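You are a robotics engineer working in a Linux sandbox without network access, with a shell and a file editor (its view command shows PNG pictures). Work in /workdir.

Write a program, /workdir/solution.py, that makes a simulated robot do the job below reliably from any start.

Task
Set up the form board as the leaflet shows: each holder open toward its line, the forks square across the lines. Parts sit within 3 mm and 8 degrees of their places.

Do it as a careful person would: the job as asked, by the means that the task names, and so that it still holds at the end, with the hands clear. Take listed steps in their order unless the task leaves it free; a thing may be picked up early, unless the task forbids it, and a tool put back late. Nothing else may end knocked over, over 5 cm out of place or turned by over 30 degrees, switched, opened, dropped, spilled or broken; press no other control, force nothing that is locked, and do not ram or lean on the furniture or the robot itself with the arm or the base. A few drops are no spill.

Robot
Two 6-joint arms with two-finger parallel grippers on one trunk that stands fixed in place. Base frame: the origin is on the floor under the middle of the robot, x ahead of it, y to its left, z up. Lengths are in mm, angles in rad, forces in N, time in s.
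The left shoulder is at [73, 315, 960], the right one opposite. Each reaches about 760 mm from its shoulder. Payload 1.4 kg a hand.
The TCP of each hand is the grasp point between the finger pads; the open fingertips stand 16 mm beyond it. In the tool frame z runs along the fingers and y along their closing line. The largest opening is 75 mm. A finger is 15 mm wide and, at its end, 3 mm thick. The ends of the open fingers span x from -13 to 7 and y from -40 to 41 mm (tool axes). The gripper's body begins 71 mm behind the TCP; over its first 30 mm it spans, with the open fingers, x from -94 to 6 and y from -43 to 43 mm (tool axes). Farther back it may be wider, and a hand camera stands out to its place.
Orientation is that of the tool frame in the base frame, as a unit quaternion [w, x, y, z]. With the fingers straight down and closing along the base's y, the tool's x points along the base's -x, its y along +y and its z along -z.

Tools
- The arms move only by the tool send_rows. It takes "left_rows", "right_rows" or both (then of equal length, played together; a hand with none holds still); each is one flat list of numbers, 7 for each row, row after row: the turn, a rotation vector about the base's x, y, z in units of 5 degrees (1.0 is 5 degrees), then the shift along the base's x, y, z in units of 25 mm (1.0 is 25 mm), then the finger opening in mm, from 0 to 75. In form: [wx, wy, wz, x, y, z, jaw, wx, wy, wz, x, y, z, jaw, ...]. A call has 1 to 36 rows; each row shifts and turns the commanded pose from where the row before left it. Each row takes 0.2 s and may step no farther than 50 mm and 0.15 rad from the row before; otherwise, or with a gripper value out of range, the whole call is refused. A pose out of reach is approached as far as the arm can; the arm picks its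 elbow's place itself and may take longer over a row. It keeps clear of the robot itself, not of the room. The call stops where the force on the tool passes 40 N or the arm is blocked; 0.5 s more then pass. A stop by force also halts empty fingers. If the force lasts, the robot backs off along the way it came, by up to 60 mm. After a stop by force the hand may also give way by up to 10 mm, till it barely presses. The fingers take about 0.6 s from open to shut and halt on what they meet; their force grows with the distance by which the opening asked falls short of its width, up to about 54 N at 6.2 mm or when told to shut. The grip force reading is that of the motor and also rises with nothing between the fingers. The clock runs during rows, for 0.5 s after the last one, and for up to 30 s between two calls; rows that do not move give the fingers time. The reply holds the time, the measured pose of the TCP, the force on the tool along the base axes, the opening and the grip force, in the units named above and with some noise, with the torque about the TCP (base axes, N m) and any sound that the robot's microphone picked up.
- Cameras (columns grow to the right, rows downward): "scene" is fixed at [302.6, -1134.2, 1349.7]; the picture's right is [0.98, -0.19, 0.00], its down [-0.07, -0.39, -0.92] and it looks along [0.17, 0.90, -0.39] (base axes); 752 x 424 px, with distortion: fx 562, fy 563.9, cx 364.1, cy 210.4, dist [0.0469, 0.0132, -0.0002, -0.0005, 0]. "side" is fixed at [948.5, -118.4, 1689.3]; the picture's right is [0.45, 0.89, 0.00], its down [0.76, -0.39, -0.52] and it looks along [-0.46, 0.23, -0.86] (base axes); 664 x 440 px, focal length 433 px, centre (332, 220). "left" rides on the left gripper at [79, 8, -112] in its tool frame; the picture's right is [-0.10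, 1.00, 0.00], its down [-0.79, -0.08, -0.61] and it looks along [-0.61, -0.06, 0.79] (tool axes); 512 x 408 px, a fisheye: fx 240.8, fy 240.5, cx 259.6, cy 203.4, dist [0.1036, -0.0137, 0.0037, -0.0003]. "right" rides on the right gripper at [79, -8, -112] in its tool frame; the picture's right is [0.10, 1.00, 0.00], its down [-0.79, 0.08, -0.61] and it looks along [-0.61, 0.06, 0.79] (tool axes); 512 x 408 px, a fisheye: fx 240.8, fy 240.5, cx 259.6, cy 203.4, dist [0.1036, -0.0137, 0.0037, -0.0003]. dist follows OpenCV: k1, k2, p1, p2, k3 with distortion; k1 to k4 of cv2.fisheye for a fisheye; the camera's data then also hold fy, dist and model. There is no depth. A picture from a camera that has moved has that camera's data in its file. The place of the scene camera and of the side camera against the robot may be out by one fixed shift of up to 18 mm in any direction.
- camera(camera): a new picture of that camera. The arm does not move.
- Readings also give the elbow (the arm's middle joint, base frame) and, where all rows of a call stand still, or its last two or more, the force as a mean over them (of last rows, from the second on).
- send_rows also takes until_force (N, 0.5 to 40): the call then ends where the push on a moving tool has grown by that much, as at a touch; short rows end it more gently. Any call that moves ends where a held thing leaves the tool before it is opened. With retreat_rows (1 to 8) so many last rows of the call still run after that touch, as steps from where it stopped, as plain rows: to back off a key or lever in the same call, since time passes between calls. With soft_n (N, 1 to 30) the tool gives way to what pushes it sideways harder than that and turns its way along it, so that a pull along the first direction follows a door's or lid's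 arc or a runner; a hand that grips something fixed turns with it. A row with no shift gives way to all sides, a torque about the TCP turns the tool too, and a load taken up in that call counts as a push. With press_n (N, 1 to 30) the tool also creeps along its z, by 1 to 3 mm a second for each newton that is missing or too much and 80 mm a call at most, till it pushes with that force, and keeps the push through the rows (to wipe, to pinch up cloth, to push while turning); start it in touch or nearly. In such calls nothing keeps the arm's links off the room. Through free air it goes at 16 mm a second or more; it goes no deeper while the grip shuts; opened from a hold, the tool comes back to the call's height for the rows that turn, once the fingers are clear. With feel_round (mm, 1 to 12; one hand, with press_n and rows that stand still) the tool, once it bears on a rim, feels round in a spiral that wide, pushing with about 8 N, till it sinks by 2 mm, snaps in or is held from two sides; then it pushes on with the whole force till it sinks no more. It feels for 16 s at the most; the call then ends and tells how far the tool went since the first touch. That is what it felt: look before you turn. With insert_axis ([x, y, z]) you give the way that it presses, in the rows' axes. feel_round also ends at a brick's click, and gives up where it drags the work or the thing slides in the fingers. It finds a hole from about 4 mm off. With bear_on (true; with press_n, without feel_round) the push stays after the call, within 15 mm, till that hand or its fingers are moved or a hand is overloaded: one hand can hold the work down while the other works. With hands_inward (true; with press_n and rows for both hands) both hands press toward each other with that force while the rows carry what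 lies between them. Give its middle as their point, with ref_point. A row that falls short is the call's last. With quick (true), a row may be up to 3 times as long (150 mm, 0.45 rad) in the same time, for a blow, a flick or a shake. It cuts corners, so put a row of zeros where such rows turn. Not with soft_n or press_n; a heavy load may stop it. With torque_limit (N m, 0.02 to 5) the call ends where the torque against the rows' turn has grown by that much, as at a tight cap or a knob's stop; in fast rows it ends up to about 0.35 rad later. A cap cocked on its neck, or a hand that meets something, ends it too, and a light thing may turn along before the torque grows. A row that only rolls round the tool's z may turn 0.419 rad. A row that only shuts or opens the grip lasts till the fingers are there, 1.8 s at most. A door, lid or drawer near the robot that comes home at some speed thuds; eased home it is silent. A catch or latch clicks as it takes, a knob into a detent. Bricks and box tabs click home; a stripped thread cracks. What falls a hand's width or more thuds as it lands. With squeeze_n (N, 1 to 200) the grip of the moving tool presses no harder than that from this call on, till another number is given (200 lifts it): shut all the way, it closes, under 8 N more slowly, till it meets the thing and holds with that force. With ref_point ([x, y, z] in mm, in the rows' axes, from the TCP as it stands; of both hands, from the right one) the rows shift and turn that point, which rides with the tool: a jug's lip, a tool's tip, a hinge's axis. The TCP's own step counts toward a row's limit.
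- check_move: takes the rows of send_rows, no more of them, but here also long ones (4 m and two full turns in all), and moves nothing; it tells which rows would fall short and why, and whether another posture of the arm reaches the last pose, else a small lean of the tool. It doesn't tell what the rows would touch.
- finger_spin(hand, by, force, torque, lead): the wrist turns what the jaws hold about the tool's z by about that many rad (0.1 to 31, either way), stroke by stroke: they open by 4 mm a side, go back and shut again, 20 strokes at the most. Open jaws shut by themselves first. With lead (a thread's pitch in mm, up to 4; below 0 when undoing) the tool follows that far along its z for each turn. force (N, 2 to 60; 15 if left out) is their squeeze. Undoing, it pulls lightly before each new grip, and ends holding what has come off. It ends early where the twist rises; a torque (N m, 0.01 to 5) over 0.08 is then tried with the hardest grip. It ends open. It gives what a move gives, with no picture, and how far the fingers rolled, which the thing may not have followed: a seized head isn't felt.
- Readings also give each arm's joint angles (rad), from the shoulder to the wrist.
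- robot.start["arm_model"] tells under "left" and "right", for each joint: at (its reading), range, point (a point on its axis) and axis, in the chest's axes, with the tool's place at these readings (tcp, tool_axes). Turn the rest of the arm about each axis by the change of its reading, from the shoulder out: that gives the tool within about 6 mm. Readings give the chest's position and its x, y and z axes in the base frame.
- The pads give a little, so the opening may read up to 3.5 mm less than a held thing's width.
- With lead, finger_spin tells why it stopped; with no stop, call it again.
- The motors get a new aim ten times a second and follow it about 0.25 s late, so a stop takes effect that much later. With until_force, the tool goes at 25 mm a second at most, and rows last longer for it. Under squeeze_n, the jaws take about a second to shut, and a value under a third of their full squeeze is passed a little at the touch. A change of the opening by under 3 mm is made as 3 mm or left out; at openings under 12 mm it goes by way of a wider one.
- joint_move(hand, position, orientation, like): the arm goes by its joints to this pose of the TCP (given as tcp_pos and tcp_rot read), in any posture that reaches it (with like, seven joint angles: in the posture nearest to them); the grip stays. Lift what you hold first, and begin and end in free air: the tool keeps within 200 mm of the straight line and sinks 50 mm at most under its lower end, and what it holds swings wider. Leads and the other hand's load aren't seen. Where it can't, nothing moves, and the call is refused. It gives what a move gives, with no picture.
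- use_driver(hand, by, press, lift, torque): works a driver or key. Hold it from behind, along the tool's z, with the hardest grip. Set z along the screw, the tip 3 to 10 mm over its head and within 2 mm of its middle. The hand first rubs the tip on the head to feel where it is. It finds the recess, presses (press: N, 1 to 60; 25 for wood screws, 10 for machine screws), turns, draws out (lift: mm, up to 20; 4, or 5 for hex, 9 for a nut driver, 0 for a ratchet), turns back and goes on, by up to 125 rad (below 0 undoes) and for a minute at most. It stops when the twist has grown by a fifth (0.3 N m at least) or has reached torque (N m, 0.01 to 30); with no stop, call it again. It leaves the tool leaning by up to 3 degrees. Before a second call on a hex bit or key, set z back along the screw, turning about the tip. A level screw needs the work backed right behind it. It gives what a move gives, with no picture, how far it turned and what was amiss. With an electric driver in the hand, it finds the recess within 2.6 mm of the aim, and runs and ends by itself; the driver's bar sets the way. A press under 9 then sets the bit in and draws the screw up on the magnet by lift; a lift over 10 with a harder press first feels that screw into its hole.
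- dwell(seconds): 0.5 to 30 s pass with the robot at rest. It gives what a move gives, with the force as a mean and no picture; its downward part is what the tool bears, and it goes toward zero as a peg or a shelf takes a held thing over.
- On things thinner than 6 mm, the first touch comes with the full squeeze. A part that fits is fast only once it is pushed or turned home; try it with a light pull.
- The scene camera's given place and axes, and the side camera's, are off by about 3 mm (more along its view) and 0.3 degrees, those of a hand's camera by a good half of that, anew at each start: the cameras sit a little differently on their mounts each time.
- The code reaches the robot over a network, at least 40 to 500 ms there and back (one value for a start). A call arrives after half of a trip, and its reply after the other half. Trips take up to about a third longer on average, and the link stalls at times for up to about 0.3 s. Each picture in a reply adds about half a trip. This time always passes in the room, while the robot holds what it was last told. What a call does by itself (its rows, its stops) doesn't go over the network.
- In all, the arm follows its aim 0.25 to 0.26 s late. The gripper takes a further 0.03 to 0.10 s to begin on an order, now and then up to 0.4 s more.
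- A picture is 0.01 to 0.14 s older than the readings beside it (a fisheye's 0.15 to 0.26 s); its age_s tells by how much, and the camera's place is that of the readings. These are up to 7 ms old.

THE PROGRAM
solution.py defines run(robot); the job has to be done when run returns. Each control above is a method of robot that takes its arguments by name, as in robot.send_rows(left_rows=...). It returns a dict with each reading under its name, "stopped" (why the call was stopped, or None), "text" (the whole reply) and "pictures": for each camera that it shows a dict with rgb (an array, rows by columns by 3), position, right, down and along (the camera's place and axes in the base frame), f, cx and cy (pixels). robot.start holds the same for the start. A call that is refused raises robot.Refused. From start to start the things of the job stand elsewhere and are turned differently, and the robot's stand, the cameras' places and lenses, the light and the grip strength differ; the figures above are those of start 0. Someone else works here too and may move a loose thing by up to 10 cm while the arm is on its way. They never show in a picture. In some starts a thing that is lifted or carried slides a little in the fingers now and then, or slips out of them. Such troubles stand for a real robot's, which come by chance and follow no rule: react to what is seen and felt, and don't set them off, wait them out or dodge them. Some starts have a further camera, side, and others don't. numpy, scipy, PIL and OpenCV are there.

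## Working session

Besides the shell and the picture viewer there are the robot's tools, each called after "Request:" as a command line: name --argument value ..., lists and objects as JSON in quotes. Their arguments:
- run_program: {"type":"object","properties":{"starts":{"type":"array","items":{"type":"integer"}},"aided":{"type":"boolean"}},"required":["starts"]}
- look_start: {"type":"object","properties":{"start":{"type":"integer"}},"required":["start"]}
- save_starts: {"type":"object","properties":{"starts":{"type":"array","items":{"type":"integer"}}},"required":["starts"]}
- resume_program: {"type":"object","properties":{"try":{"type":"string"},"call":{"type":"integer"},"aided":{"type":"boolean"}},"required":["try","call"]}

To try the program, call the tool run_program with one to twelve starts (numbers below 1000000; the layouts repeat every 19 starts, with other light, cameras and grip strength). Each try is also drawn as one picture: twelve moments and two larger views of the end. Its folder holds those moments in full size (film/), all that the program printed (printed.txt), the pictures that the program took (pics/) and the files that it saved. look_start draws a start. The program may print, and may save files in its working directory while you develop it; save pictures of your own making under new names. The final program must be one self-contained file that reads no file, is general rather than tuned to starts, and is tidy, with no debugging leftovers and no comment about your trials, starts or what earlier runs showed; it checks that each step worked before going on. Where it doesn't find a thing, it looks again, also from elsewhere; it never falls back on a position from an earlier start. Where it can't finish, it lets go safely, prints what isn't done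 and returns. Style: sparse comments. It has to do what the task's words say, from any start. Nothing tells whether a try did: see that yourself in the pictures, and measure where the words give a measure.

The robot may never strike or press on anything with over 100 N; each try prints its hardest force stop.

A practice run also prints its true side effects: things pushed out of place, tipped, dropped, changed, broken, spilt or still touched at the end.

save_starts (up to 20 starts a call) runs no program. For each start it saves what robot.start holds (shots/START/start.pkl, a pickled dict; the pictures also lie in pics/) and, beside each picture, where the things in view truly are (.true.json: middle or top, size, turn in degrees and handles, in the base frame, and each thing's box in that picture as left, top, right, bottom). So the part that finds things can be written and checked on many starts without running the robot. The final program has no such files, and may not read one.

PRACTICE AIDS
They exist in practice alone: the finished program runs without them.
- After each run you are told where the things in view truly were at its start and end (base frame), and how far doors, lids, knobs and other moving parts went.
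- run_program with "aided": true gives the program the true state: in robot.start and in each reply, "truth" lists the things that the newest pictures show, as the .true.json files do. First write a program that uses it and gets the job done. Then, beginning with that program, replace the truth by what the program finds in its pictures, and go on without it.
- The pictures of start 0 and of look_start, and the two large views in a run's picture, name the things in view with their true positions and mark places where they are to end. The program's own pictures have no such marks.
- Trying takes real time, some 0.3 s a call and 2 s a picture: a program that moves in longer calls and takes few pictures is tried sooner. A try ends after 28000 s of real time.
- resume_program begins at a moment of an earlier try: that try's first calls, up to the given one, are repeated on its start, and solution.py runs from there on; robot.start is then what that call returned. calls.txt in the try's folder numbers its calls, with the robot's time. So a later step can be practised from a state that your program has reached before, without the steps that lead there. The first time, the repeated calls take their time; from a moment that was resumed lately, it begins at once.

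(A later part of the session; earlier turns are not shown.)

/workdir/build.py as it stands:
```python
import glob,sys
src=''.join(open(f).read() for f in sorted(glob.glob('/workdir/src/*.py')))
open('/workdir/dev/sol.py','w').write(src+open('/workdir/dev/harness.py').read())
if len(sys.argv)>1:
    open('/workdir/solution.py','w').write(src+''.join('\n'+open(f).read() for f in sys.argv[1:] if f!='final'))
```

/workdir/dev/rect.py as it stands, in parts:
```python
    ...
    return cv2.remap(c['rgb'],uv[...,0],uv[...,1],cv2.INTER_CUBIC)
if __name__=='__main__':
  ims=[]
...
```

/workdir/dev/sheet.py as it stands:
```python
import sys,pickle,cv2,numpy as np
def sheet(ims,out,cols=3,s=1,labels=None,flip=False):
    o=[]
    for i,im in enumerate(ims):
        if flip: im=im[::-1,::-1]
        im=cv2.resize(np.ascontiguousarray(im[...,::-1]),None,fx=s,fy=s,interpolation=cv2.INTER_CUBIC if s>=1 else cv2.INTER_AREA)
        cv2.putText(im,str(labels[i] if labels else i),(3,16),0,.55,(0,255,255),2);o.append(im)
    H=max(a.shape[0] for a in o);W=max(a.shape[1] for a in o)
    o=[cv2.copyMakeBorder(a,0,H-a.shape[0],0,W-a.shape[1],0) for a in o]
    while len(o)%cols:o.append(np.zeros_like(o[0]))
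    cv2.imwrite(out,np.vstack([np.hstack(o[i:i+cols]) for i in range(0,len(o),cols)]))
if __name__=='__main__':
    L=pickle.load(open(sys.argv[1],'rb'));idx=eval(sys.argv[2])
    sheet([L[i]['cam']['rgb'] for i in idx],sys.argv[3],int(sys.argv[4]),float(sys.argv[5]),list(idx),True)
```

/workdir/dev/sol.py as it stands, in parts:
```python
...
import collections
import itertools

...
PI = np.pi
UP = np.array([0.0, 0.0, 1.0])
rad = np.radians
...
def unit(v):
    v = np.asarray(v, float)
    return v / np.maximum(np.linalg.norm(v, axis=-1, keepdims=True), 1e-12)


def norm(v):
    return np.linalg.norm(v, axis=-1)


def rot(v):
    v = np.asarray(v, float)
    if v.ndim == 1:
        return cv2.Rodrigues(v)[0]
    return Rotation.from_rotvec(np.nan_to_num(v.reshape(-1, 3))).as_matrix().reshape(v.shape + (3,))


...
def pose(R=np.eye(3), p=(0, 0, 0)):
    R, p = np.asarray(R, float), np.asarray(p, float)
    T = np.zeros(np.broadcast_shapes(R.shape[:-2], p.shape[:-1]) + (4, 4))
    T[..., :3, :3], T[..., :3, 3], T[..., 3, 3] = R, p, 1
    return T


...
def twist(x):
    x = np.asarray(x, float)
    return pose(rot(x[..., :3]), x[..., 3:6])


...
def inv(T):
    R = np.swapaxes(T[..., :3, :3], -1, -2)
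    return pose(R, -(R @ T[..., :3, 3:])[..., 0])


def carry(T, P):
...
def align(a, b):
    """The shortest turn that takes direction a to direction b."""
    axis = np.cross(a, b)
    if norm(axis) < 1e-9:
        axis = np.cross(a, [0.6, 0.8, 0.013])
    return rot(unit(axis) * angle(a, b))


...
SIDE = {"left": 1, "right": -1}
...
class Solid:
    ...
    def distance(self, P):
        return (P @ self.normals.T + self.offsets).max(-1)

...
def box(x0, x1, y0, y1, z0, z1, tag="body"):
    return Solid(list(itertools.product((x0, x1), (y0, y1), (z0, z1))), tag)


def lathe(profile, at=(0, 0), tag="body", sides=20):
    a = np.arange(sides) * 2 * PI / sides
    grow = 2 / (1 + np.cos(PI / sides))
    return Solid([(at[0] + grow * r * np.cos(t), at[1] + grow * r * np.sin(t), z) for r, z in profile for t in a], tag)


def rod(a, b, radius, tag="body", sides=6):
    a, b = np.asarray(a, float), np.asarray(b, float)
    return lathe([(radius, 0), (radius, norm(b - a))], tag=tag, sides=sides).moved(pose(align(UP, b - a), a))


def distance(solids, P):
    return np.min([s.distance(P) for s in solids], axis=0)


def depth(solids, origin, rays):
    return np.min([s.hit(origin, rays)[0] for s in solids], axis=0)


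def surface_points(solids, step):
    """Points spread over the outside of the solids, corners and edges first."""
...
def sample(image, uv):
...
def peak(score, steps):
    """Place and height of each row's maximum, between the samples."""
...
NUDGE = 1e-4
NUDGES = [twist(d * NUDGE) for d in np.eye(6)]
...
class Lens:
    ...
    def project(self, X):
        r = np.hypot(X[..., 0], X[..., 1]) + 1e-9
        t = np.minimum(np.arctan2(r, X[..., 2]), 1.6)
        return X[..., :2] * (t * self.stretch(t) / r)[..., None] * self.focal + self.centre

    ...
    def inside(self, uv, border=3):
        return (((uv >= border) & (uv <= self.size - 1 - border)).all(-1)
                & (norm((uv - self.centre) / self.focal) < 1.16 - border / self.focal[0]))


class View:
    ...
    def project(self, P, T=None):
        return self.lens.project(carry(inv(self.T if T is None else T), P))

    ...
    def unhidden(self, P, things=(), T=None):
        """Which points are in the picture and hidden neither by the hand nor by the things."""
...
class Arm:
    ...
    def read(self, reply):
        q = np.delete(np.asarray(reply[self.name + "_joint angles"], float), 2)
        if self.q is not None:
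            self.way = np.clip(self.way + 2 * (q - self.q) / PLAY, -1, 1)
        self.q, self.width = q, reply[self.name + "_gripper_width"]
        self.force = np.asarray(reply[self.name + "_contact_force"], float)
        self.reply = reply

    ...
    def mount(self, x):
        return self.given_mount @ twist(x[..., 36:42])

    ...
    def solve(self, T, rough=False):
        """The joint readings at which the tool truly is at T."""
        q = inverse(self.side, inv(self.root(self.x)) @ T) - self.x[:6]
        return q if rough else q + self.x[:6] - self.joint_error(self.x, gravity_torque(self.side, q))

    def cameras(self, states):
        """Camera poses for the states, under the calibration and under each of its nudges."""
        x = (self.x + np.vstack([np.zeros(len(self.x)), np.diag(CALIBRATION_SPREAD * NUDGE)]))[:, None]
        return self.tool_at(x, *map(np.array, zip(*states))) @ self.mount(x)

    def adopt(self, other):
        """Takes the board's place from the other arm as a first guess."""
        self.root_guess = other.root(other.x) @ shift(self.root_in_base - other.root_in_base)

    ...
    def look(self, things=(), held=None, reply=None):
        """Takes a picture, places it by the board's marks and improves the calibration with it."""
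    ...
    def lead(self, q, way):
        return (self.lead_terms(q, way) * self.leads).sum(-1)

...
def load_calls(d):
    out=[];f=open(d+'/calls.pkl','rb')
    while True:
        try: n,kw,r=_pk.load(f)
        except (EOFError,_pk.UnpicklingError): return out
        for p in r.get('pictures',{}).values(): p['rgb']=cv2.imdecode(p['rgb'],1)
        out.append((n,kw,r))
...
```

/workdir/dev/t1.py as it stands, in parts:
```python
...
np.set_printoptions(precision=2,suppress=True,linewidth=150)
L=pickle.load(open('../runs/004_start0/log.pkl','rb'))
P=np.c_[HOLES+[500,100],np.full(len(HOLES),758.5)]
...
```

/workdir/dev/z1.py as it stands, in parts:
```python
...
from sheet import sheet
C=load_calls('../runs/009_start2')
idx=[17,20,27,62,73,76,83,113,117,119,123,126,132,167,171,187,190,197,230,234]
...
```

View /workdir/v/s.png

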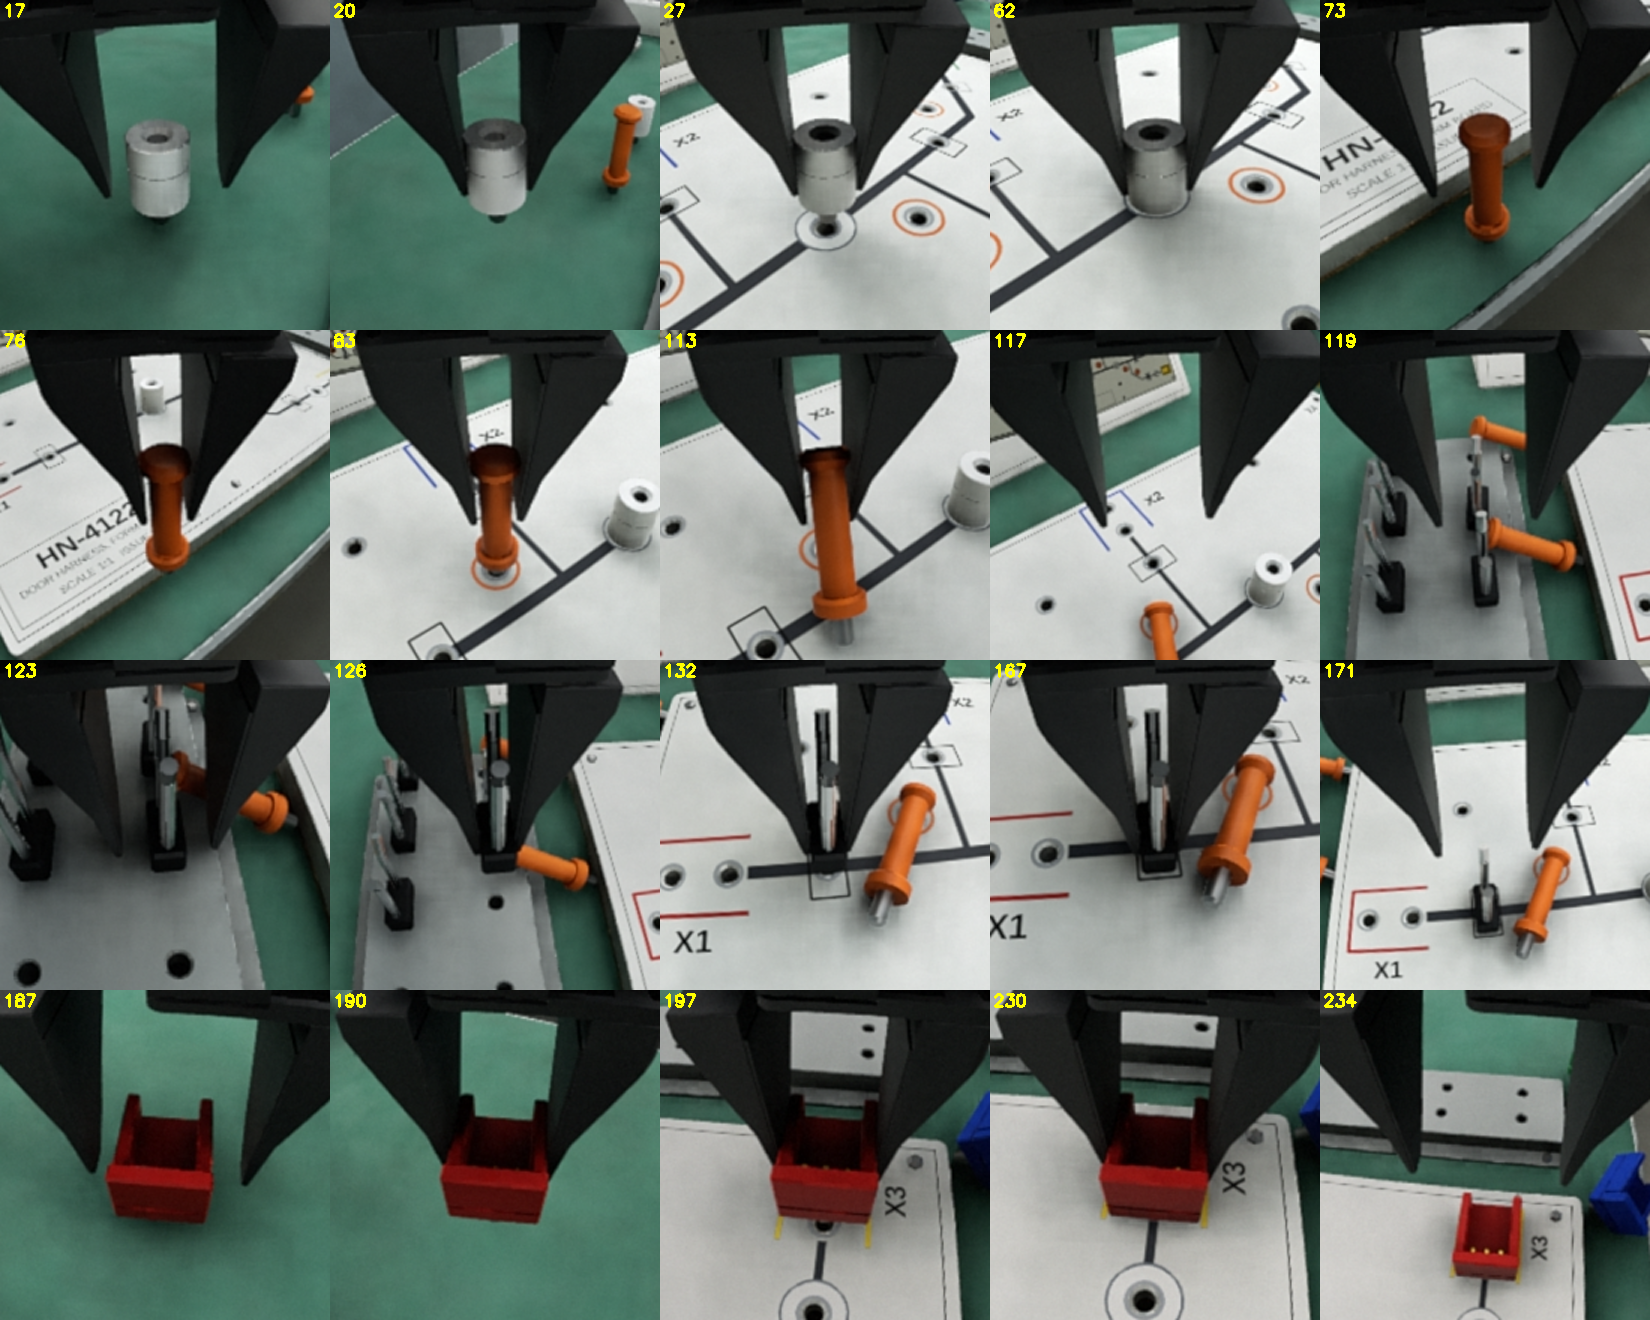

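```bash
cd /workdir
cat > src/25_parts.py <<'E'


# ---------------------------------------------------------------- the parts (origin on the board's top, z up)

def sphere_points(n):
    z = 1 - (np.arange(n) + 0.5) * 2 / n
    a = np.arange(n) * PI * (3 - 5 ** 0.5)
    return np.c_[np.sqrt(1 - z * z) * np.cos(a), np.sqrt(1 - z * z) * np.sin(a), z]


SIGHTS = sphere_points(240)
Outline = collections.namedtuple("Outline", "points along rim")


class Model:
    def __init__(self, kind, solids, symmetry=1, pins=((0, 0),), step=2.0):
        self.kind, self.solids, self.symmetry, self.step = kind, solids, symmetry, step
        self.pins = np.array([(x, y, 0.0) for x, y in pins])
        corners = np.vstack([s.vertices for s in solids])
        self.middle = (corners.min(0) + corners.max(0)) / 2
        self.radius = norm(corners - self.middle).max()
        self.hull = corners[ConvexHull(corners).vertices]
        found = []
        for s in solids:
            others = [o for o in solids if o is not s]
            for a, b, n1, n2 in s.edges:
                n = int(np.ceil(norm(b - a) / step))
                for P in a + np.outer((np.arange(n) + 0.5) / n, b - a):
                    sharp = n1 @ n2 < 0.75
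                    probes = P + 0.3 * np.array([n1 - 0.5 * n2, n2 - 0.5 * n1])
                    seam = others and distance(others, probes).min() < 0 < distance(others, P[None] + 0.3 * (n1 + n2))
                    buried = others and distance(others, P[None] + 0.3 * (n1 + n2)) < 0
                    if not seam and not buried:
                        found.append((*P, *unit(b - a), *n1, *n2, sharp, norm(b - a) / n))
        self.edge_table = np.array(found)
        self.templates = {}

    @functools.cached_property
    def points(self):
        return surface_points(self.solids, 3.0)

    def outline(self, eye):
        """The edge points seen from eye, their directions, lengths and whether they lie on the rim."""
        E = self.edge_table
        front1, front2 = (((eye - E[:, :3]) * E[:, k:k + 3]).sum(1) > 0 for k in (6, 9))
        rim = front1 != front2
        keep = rim | (front1 & (E[:, 12] > 0))
        E, rim = E[keep], rim[keep]
        to = E[:, :3] + 0.05 * (E[:, 6:9] + E[:, 9:12]) - eye
        seen = depth(self.solids, eye, unit(to)) > norm(to) - 0.5
        return Outline(E[seen, :3], E[seen, 3:6] * E[seen, 13:], rim[seen])
E
sed -i 's/^import itertools/import functools\nimport itertools/' src/10_base.py; python3 build.py
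cd dev; cat > views.py <<'E'
from sol import *
import pickle,os
class Fake:
    def __init__(s,start): s.start=start
def views_of(d,B=None):
    """re-register all hand pictures of a recorded run; returns {call: view}"""
    C=load_calls(d);rb=Fake(C[0][2]);A={h:Arm(rb,h) for h in SIDE};V={}
    V[0]=A['right'].look(reply=C[0][2]);A['left'].adopt(A['right'])
    for i,(n,kw,r) in enumerate(C[1:],1):
        if n=='camera': V[i]=A[kw['camera']].look(reply=r)
        elif 'left_joint angles' in r:
            for a in A.values():
                a.read(r);a.aim=a.q+a.lead(a.q,a.way)
    return V,A,C
def views_old(f):
    L=pickle.load(open(f,'rb'));A={};V={}
    for i,e in enumerate(L):
        h=e['h'];r=dict(e['r'],pictures={h:e['cam']})
        if h not in A:
            o=list(A.values());A[h]=Arm(Fake(r),h)
            if o: A[h].adopt(o[0])
        a=A[h];a.read(r);a.aim=a.q.copy();V[i]=a.look(reply=r)
    return V,A
def retouch(V):
    for v in V.values():
        if not v.placed or v.fix.marks<25: v.T=v.arm.cameras([v.state])[0,0]
        v.mount=v.arm.mount(v.arm.x)
def overlay(v,items,centre,half=45,s=4,pts=None):
    uv=v.project(np.asarray(centre,float));x,y=np.rint(uv).astype(int)
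    im=np.pad(v.rgb,((300,300),(300,300),(0,0)))[y+300-half:y+300+half,x+300-half:x+300+half]
    im=cv2.resize(np.clip(255*(im/255)**.75,0,255).astype(np.uint8),None,fx=s,fy=s,interpolation=cv2.INTER_CUBIC)
    def put(P,c):
        for p in (v.project(P)-(x-half,y-half)+.5)*s-.5: cv2.circle(im,(int(round(p[0]*4)),int(round(p[1]*4))),3,c,-1,cv2.LINE_AA,2)
    for m,T in items: put(carry(T,m.outline(carry(inv(T),v.T[:3,3])).points),(0,255,255))
    if pts is not None: put(pts,(255,0,255))
    return im[::-1,::-1]
def save(V,f):
    for v in V.values(): v.arm.robot=None
    pickle.dump(V,open(f,'wb'))
if __name__=='__main__':
    V,A,C=views_of('../runs/009_start2');retouch(V);save(V,'V9.pkl')
    for a in A.values(): print(a.x[36:]*[1e3,1e3,1e3,1,1,1],np.sqrt(np.diag(a.covariance))[36:]*[1e3,1e3,1e3,1,1,1])
    V,A=views_old('../runs/004_start0/log.pkl');retouch(V);save(V,'V4.pkl');print([(i,int(v.fix.marks),round(v.fix.share,2)) for i,v in V.items()])
E
python3 views.py; grep -h -A0 -o '{"name": "form board leaflet[^}]*}' -r ../shots/*/pics/*.true.json | sort -u | head -20
```

```text
[-1.9  -1.56 -0.99 -0.41  0.64  0.13] [1.13 2.03 2.44 0.45 0.45 0.6 ]
[-3.07  1.57  0.81  0.77  0.06 -1.2 ] [0.84 1.94 2.39 0.44 0.68 0.73]
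[(0, 73, np.float64(0.94)), (1, 76, np.float64(0.89)), (2, 70, np.float64(0.88)), (3, 57, np.float64(0.9)), (4, 45, np.float64(0.91)), (5, 72, np.float64(0.95)), (6, 7, np.float64(0.93)), (7, 0, 0.0), (8, 16, np.float64(0.82)), (9, 7, np.float64(0.93)), (10, 10, np.float64(0.83)), (11, 23, np.float64(0.96)), (12, 22, np.float64(0.85)), (13, 25, np.float64(0.97)), (14, 15, np.float64(0.97)), (15, 67, np.float64(0.81)), (16, 76, np.float64(0.72)), (17, 64, np.float64(0.82)), (18, 83, np.float64(0.86)), (19, 37, np.float64(0.66)), (20, 56, np.float64(0.81)), (21, 34, np.float64(0.8)), (22, 0, 0.0), (23, 15, np.float64(0.5)), (24, 13, np.float64(0.52)), (25, 34, np.float64(0.81)), (26, 14, np.float64(0.64))]
--
{"name": "form board leaflet", "centre": [738.0, -25.0, 873.0], "size": [420.0, 193.0, 265.0], "yaw": -83.0, "tilt": 0, "foot_top_z": [740.0, 1005.0], "box": [-7, 259, 149, 413]}
{"name": "form board leaflet", "centre": [738.0, -25.0, 873.0], "size": [420.0, 193.0, 265.0], "yaw": -83.0, "tilt": 0, "foot_top_z": [740.0, 1005.0], "box": [156, 258, 397, 405]}
{"name": "form board leaflet", "centre": [738.0, -25.0, 873.0], "size": [420.0, 193.0, 265.0], "yaw": -83.0, "tilt": 0, "foot_top_z": [740.0, 1005.0], "box": [333, 199, 503, 387]}
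{"name": "form board leaflet", "centre": [738.0, -25.0, 873.0], "size": [420.0, 193.0, 265.0], "yaw": -83.0, "tilt": 0, "foot_top_z": [740.0, 1005.0], "box": [375, 66, 545, 244]}
```

```bash
cd /workdir/dev; cat > geo.py <<'E'
from views import *
from sheet import sheet
V9=pickle.load(open('V9.pkl','rb'));V4=pickle.load(open('V4.pkl','rb'))
def pin(d,x=0): return lathe([(d['pr']-1,-14),(d['pr'],-13),(d['pr'],0)],(x,0),'steel',12)
def make(kind,d):
    if kind=='holder':
        L,W=d['L'],d['W']
        return Model(kind,[box(-L,L,-W,W,0,d['b']),box(-L,-L+d['t'],-W,W,d['b'],d['H']),box(-L+d['t'],L,W-d['w'],W,d['b'],d['h']),box(-L+d['t'],L,-W,-W+d['w'],d['b'],d['h']),pin(d,14),pin(d,-14)])
    if kind=='post': return Model(kind,[lathe([(d['R1'],0),(d['R1'],d['f'])]),lathe([(d['r'],d['f']),(d['r'],d['c'])]),lathe([(d['R2'],d['c']),(d['R2'],d['H'])]),pin(d)])
    if kind=='nest': return Model(kind,[lathe([(d['R'],0),(d['R'],d['H'])]),pin(d)])
    if kind=='fork': return Model(kind,[box(-d['L'],d['L'],-d['W'],d['W'],0,d['b']),pin(d)]+[r for s in(1,-1) for r in(rod((s*d['x'],0,d['b']),(s*d['x'],0,d['k']),d['r'],'steel',10),rod((s*d['x'],0,d['k']),(s*d['X'],0,d['H']),d['r'],'steel',10))])
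DIM=dict(holder=dict(L=23,W=18,b=9,t=6,H=30,w=5,h=23,pr=3.6),post=dict(R1=9.5,R2=9.5,r=6.5,f=5,c=54,H=59,pr=3.6),nest=dict(R=11.5,H=30,pr=3.6),fork=dict(L=15,W=7,b=12,x=9,k=45,X=16,H=60,r=2.5,pr=3.6))
def P(x,y,z,yaw=0,R=np.eye(3)): return pose(rot([0,0,rad(yaw)])@R,[x,y,z])
OBS=dict(holder=[(V4,[8,9,10,14,3],P(-22,-438,-6,154)),(V4,[8,9,13,2],P(73,-433,-6,209)),(V4,[8,9,2,1],P(152,-392,-6,330)),(V9,[230,234],P(-90,-202,0,270)),(V9,[182,187],P(-14,-455,-6,284))],
 post=[(V4,[19,21],P(-182,32,-6)),(V4,[25,26,20],P(-178,328,-6)),(V4,[25,26],P(-148,467,-6)),(V9,[68,73],P(-180,149,-6)),(V9,[132,167,171],pose(align(UP,[.85,-.5,0]),[-19,119,9.5]))],
 nest=[(V4,[19,20,21,25,26],P(-193,133,-6)),(V4,[23,24,17],P(48,255,-6)),(V9,[62,66,83,113,117,78],P(0,22,0)),(V9,[12,17],P(-107,472,-6))],
 fork=[(V4,[23,24,26,19],P(25,308,0)),(V4,[23,24,26],P(25,362,0)),(V9,[167,171],P(0,140,0)),(V9,[119,123],P(25,308,0)),(V9,[119,123,126],P(25,362,0))])
def show(kind):
    m=make(kind,DIM[kind]);ims=[];lab=[]
    for V,idx,T in OBS[kind]:
        for i in idx: ims.append(overlay(V[i],[(m,T)],carry(T,m.middle),50,3));lab.append(i)
    sheet(ims,'../v/s.png',6,1,lab)
def measure(v,m,T,reach):
    o=m.outline(carry(inv(T),v.T[:3,3]));W=carry(T,o.points);k=v.unhidden(W);W=W[k];uv=v.project(W)
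    n=unit(v.project(W+.1*o.along[k]@T[:3,:3].T)-uv)[:,::-1]*(1,-1);st=np.arange(-reach-.5,reach+.6,.5)
    g=norm(sample(v.rgb,uv[:,None]+(st+.5)[None,:,None]*n[:,None])-sample(v.rgb,uv[:,None]+(st-.5)[None,:,None]*n[:,None]))
    off,h,_=peak(g*np.exp(-(st/reach)**2/3),st);ok=h>3
    return o.points[k][ok],n[ok],((uv*n).sum(1)+off)[ok],np.minimum(h[ok]/10,1)
if __name__=='__main__':
  import sys
  for kind in sys.argv[1:]:
    d=DIM[kind];keys=list(d);O=OBS[kind];d0=dict(d)
    for it,reach in enumerate([5,5,4,4,3,3,2,2,2,2]):
        m=make(kind,d);rows=[];rhs=[];N=len(keys)+6*len(O);ms=[make(kind,dict(d,**{k:d[k]+.02})) for k in keys] if it>3 else []
        for a,(V,idx,T) in enumerate(O):
            for i in idx:
                v=V[i];X,n,t,w=measure(v,m,T,reach)
                if not len(X): continue
                f=lambda T,X:(v.project(carry(T,X))*n).sum(1);r=t-f(T,X);J=np.zeros((len(r),N))
                for j in range(6): J[:,len(keys)+6*a+j]=(f(T@NUDGES[j],X)-f(T,X))/NUDGE
                for j,m2 in enumerate(ms):
                    E=m2.edge_table;_,k=cKDTree(E[:,:3]).query(X);dX=E[k,:3]-X;dX*=(norm(dX)<.08)[:,None];J[:,j]=(f(T,X+dX)-f(T,X))/.02
                w=w/(1+(r/(.35*reach))**2);rows.append(J*w[:,None]);rhs.append(r*w)
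        J=np.vstack(rows);r=np.concatenate(rhs);x=np.linalg.solve(J.T@J+np.diag([1]*len(keys)+([300]*3+[1]*3)*len(O)),J.T@r)
        for j,k in enumerate(keys): d[k]+=x[j]
        O[:]=[(V,idx,T@twist(x[len(keys)+6*a:][:6])) for a,(V,idx,T) in enumerate(O)]
    print(kind,{k:round(float(v),2) for k,v in d.items()},r.std());
    for _,_,T in O: print(T[:3,3],T[:3,2],np.degrees(np.arctan2(T[1,0],T[0,0])))
    show(kind);os.rename('../v/s.png',f'../v/{kind}.png')
E
python3 geo.py holder post nest fork
```

```text
holder {'L': 22.71, 'W': 17.73, 'b': 8.66, 't': 6.7, 'H': 29.09, 'w': 4.86, 'h': 23.07, 'pr': 3.95} 0.23857364702783457
[ -21.5  -438.36   -5.23] [-0.01 -0.    1.  ] 153.96369213167233
[  73.26 -432.4    -4.76] [ 0.01 -0.01  1.  ] -150.93571752119277
[ 152.04 -391.58   -4.72] [-0.01  0.01  1.  ] -29.909914182202115
[ -90.05 -202.38   -0.02] [0.   0.02 1.  ] -89.7350609806542
[ -14.22 -455.91   -5.47] [-0.    0.02  1.  ] -75.59278790326299
post {'R1': 10.15, 'R2': 9.65, 'r': 6.52, 'f': 4.49, 'c': 55.43, 'H': 57.26, 'pr': 3.76} 0.2283893035390027
[-181.48   31.78   -6.27] [-0.    0.01  1.  ] 1.7732206471914571
[-177.81  328.9    -6.5 ] [ 0. -0.  1.] -4.832828613985216
[-147.42  468.86   -7.38] [-0. -0.  1.] -1.4761749672716746
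[-179.19  148.15   -6.82] [-0.01  0.    1.  ] -0.7398363654977818
[-20.19 117.13   9.22] [ 0.88 -0.47 -0.01] 63.7038987098873
nest {'R': 12.01, 'H': 29.65, 'pr': 3.32} 0.2266528777456173
[-192.84  132.43   -6.26] [-0.    0.01  1.  ] -1.3950301249452524
[ 47.91 255.2   -6.04] [ 0.01 -0.    1.  ] 2.513654937773237
[-0.62 21.07 -0.39] [0.02 0.01 1.  ] -4.8626429742131805
[-107.89  472.28   -4.41] [-0.   -0.01  1.  ] 9.840488874717584
fork {'L': 13.68, 'W': 6.85, 'b': 10.82, 'x': 8.73, 'k': 44.03, 'X': 14.81, 'H': 58.39, 'r': 2.4, 'pr': 1.8} 0.25057876336099544
[ 25.5  308.56   1.36] [-0.03 -0.01  1.  ] 0.7284689673601078
[ 25.11 362.88   0.63] [ 0.01 -0.02  1.  ] 1.6888175046414786
[ -3.55 139.34   1.77] [0.03 0.02 1.  ] -1.52104147288347
[ 25.95 308.18   0.53] [-0.01  0.    1.  ] -0.18956760526000843
[ 25.76 362.75   0.3 ] [-0.03 -0.02  1.  ] 1.7064290616094824
```

View /workdir/v/holder.png

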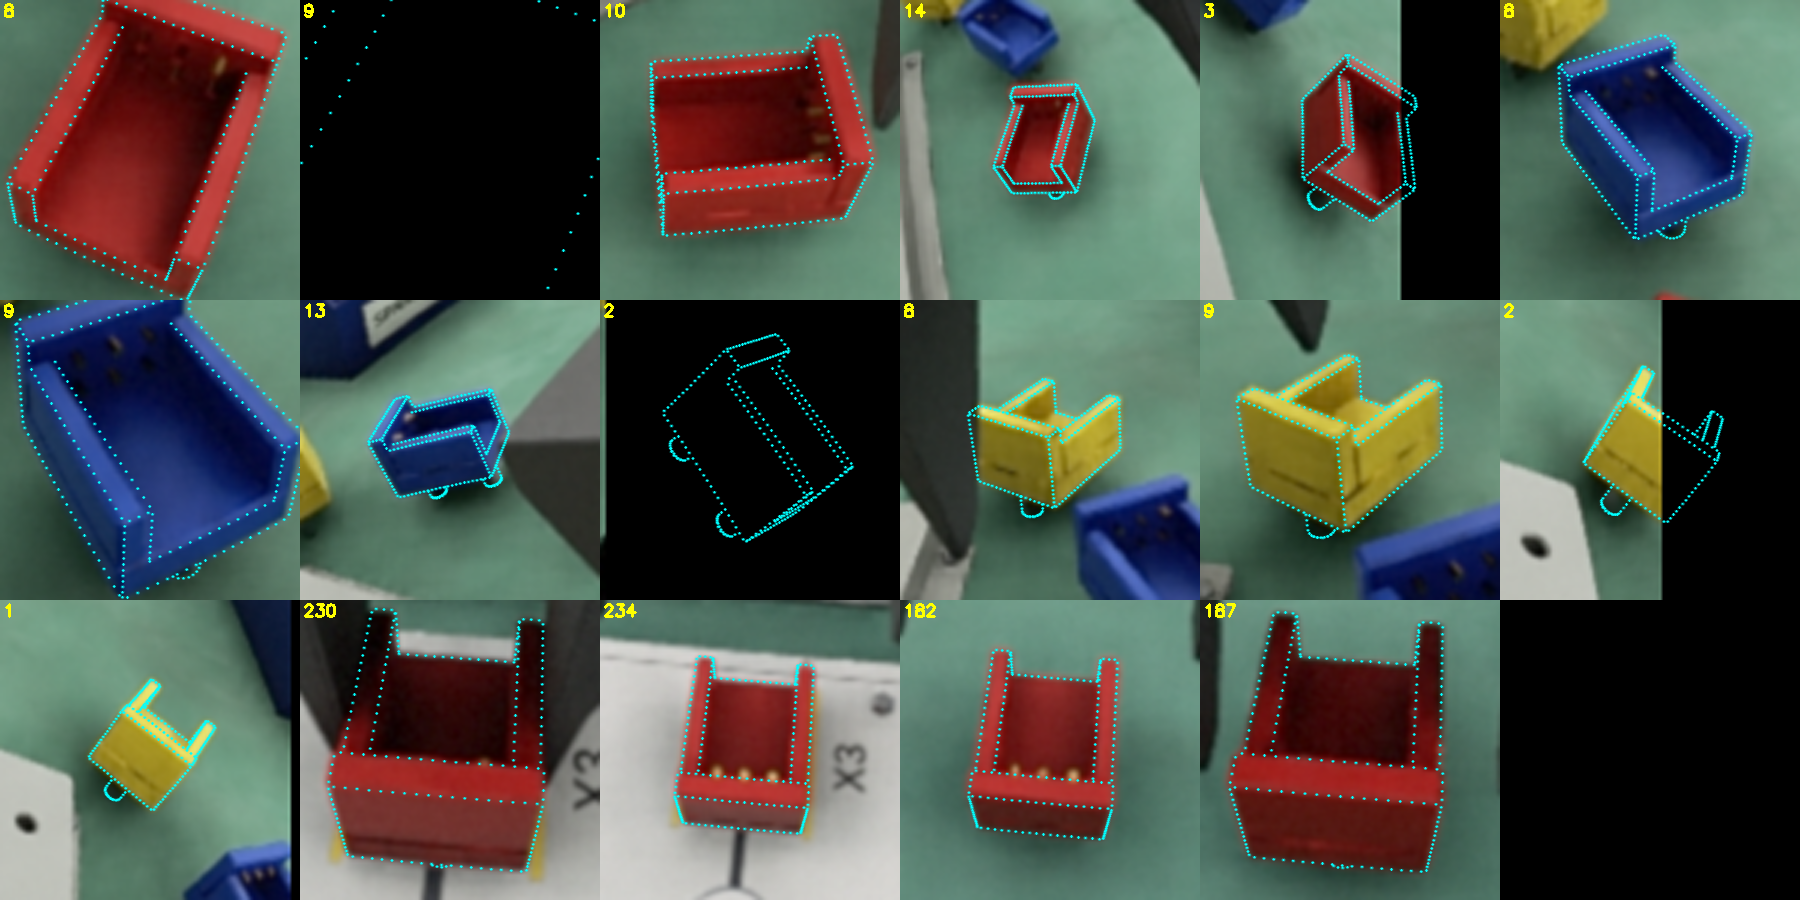

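View /workdir/v/fork.png

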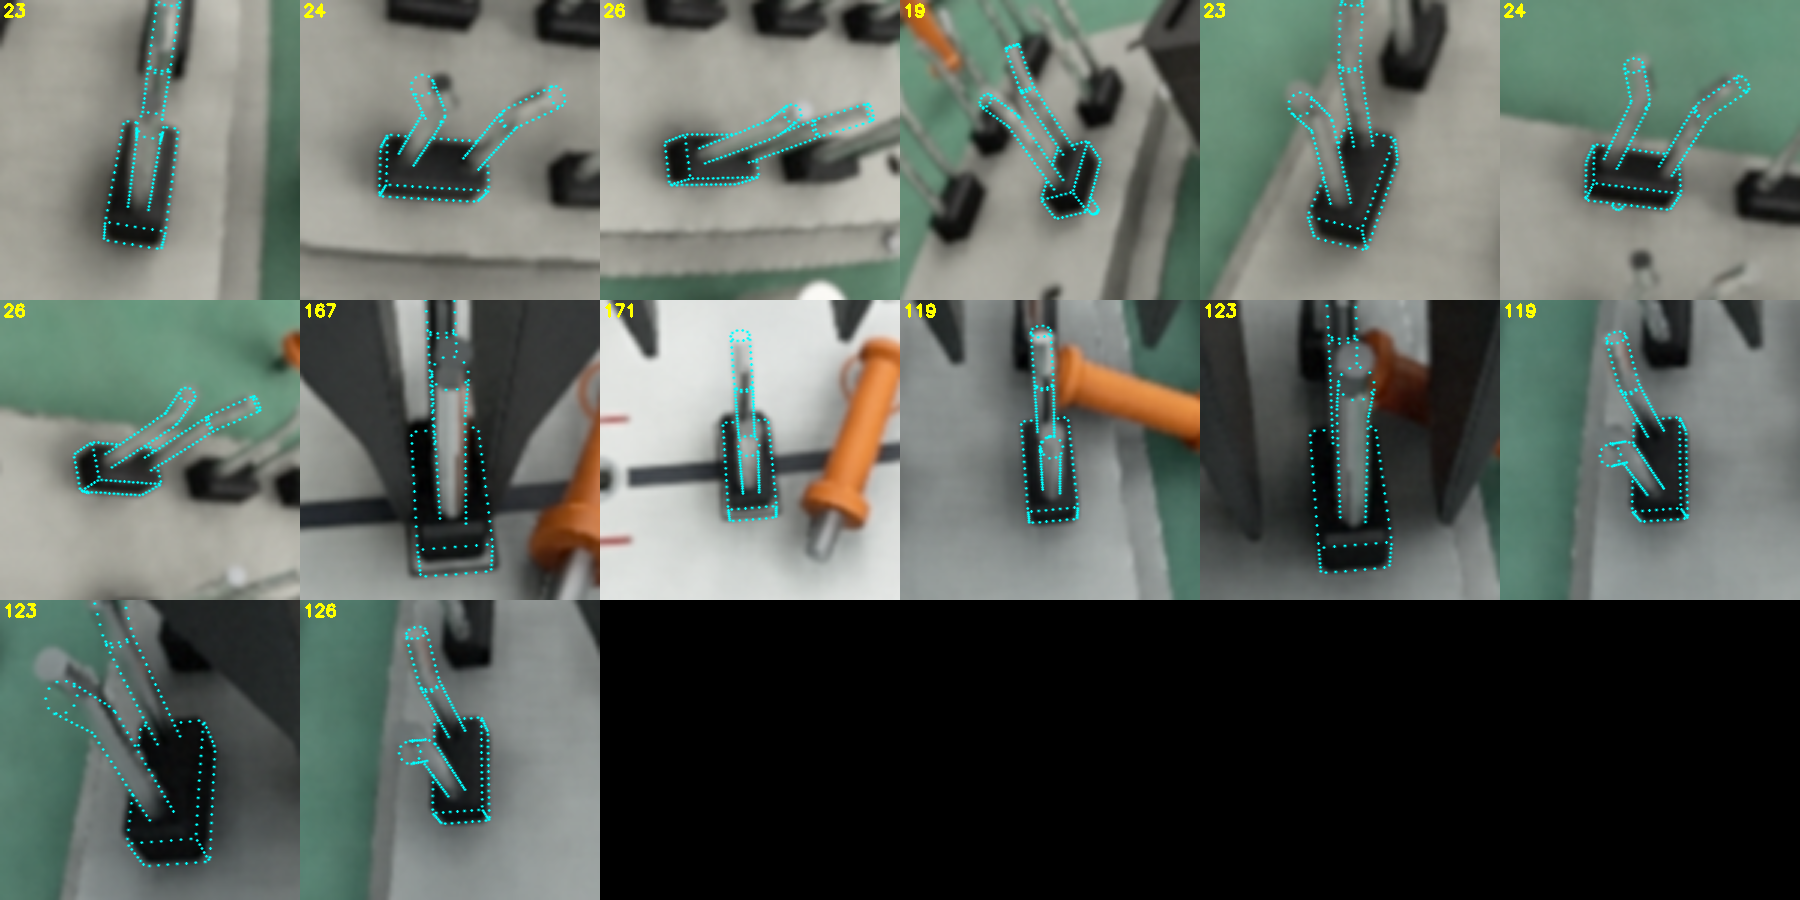

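```bash
cd /workdir/dev; sed -i "s/fork=dict(L=15,W=7,b=12,x=9,k=45,X=16,H=60,r=2.5,pr=3.6)/fork=dict(L=13.8,W=6.8,b=12,x=8.7,k=46,X=13,H=61,r=2.4,pr=3.6)/; s/(\[300\]\*3+\[1\]\*3)\*len(O)/([300]*3+[1]*3 if kind!='fork' else [3e5,3e5,3e3,100,100,1000])*len(O)/; s/\[5,5,4,4,3,3,2,2,2,2\]/[5,5,4,4,3,3,2,2,2,2] if kind!='fork' else [1.5]*4+[3,3,2,2,2,2]/" geo.py; python3 geo.py fork; python3 -c "
import cv2,numpy as np
cv2.imwrite('../v/s.png',np.vstack([cv2.imread(f'../v/{k}.png') for k in('post','nest')]))"
```

```text
fork {'L': 13.15, 'W': 6.71, 'b': 11.95, 'x': 8.6, 'k': 45.92, 'X': 12.52, 'H': 60.38, 'r': 2.4, 'pr': 1.57} 0.2488493680584514
[ 25.12 308.48   0.03] [-0. -0.  1.] 0.12514333914030126
[ 25.09 362.37   0.01] [-0. -0.  1.] 1.3878775824856764
[ -0.02 139.96  -0.01] [-0.  0.  1.] 0.24216333373282448
[ 25.14 308.33   0.02] [0. 0. 1.] 0.33466563219831286
[ 25.33 362.43   0.03] [0. 0. 1.] 1.1922574334501979
```

View /workdir/v/s.png

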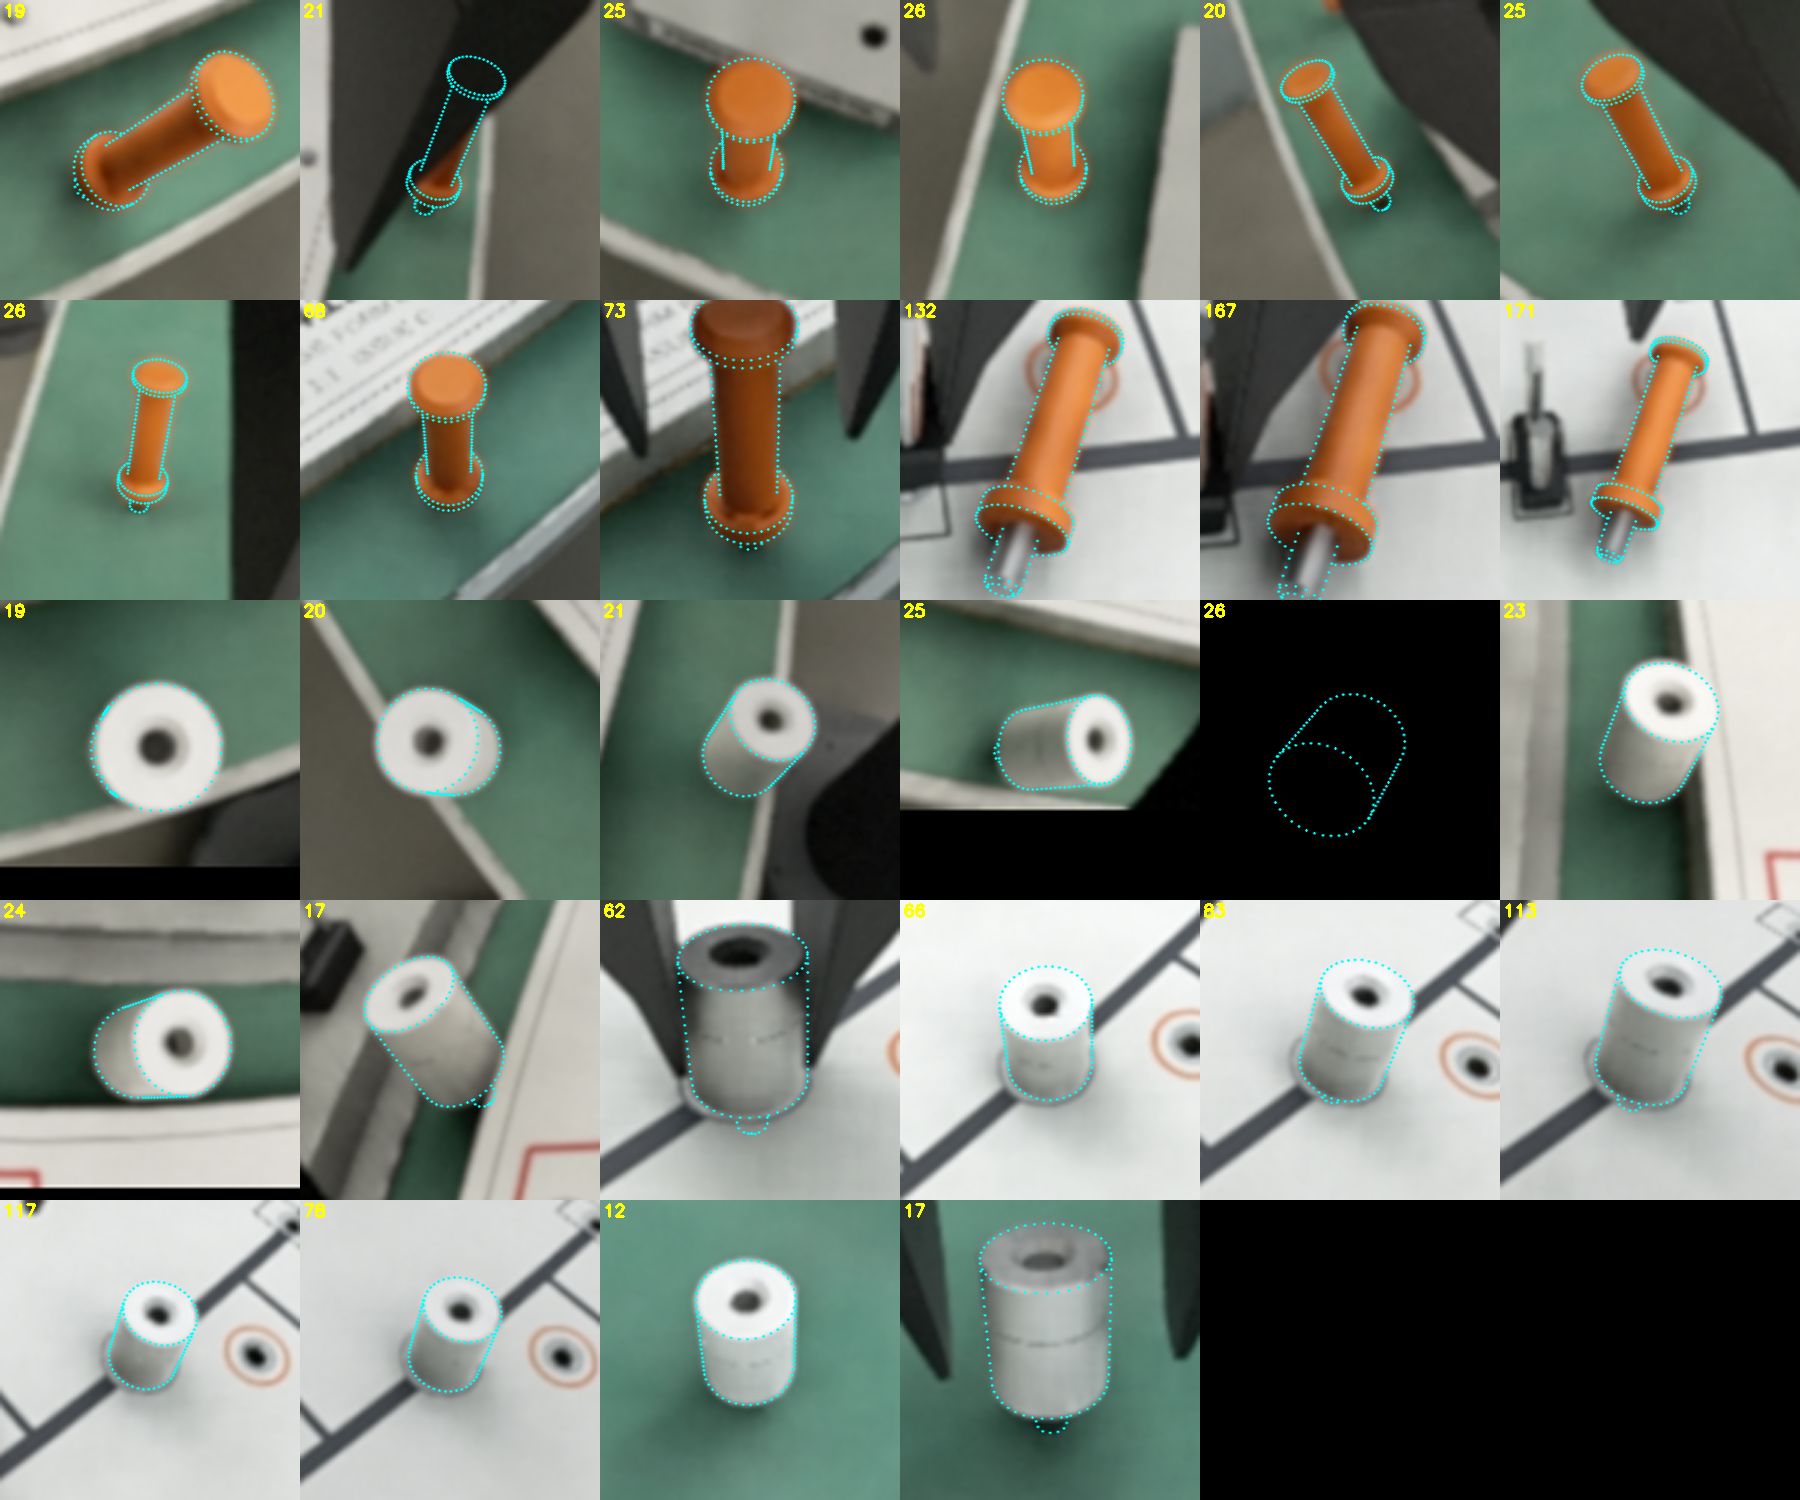

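View /workdir/v/fork.png

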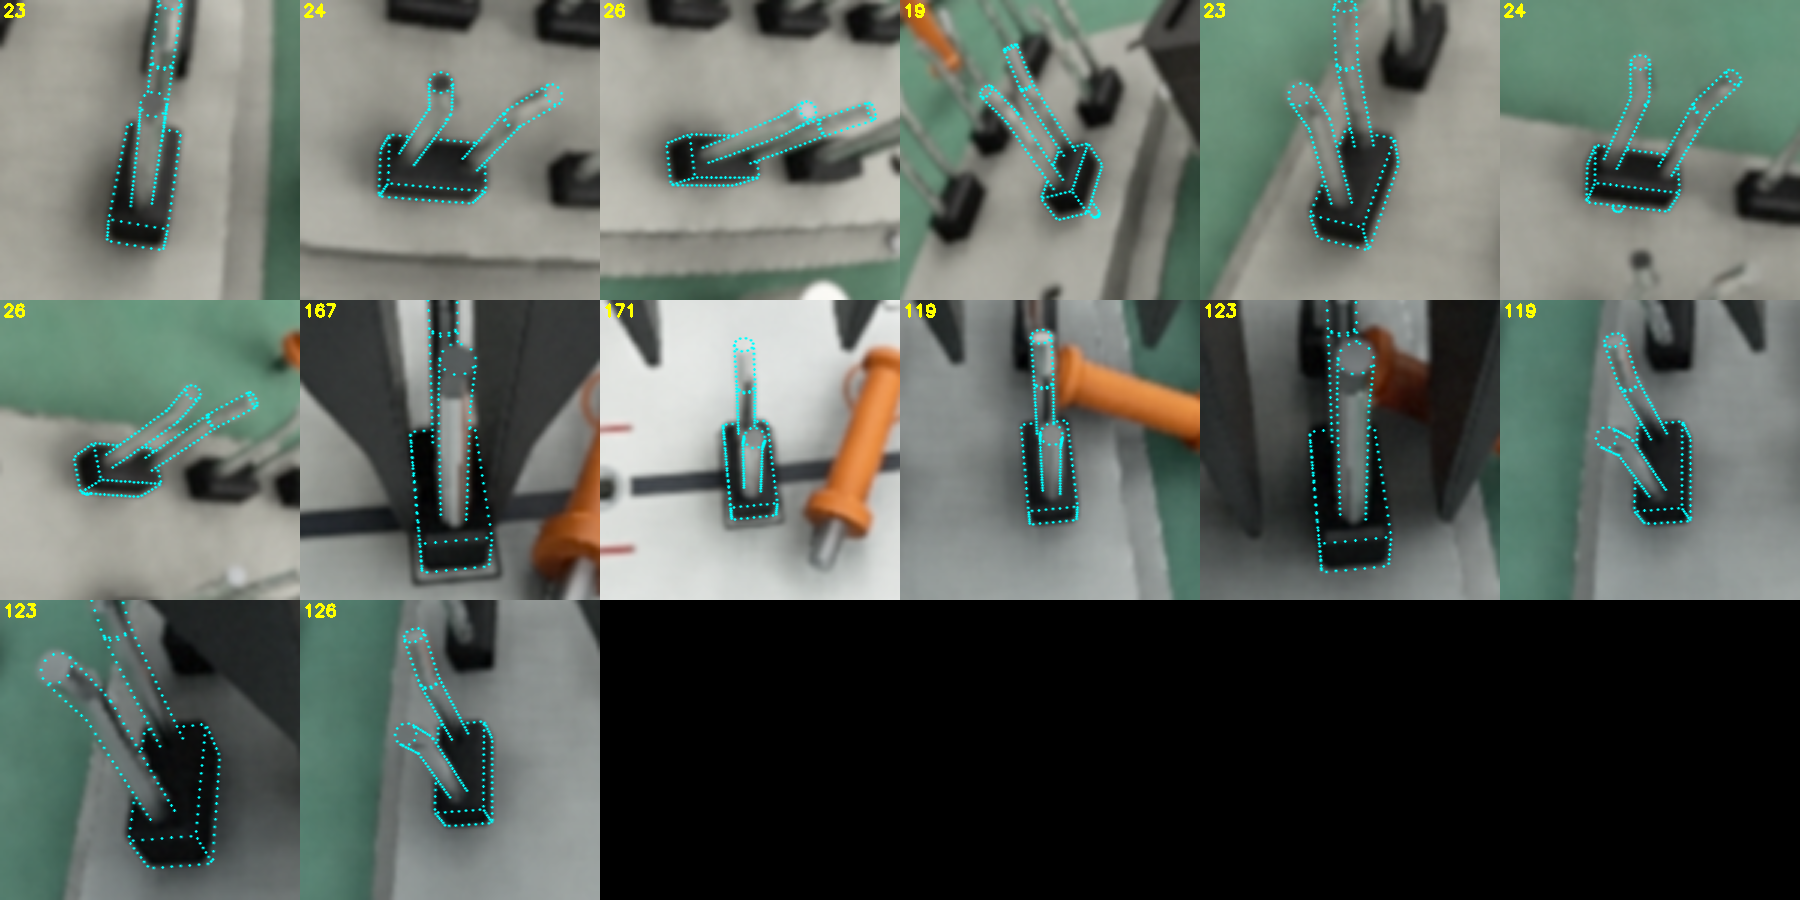

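```bash
cd /workdir/dev; cat > ortho.py <<'E'
from views import *
from sheet import sheet
def ortho(v,z,x0,x1,y0,y1,res=1.0,grid=50):
    X,Y=np.meshgrid(np.arange(x1,x0,-res),np.arange(y1,y0,-res),indexing='ij');P=np.stack([X,Y,X*0+z],-1)
    uv=v.project(P);im=sample(v.rgb,uv);im[~v.lens.inside(uv)]=0;im=np.clip(255*(im/255)**.8,0,255).astype(np.uint8)
    for x in range(-(-x0//grid)*grid,x1,grid):
        r=int((x1-x)/res);im[min(r,len(im)-1),::3]=(255,255,0);cv2.putText(im,str(x),(0,r),0,.4,(255,0,255),1)
    for y in range(-(-y0//grid)*grid,y1,grid):
        c=int((y1-y)/res);im[::3,min(c,im.shape[1]-1)]=(255,255,0);cv2.putText(im,str(y),(c,len(im)-3),0,.35,(255,0,255),1)
    return im
if __name__=='__main__':
    V=pickle.load(open('V4.pkl','rb'))
    a=[ortho(V[i],-20,-260,600,-900,100,1.7,100) for i in(14,9,2)]+[ortho(V[i],-20,-260,600,-200,800,1.7,100) for i in(15,23,26)]
    sheet(a,'../v/s.png',3,1)
E
python3 ortho.py
```

```text
(no output)
```

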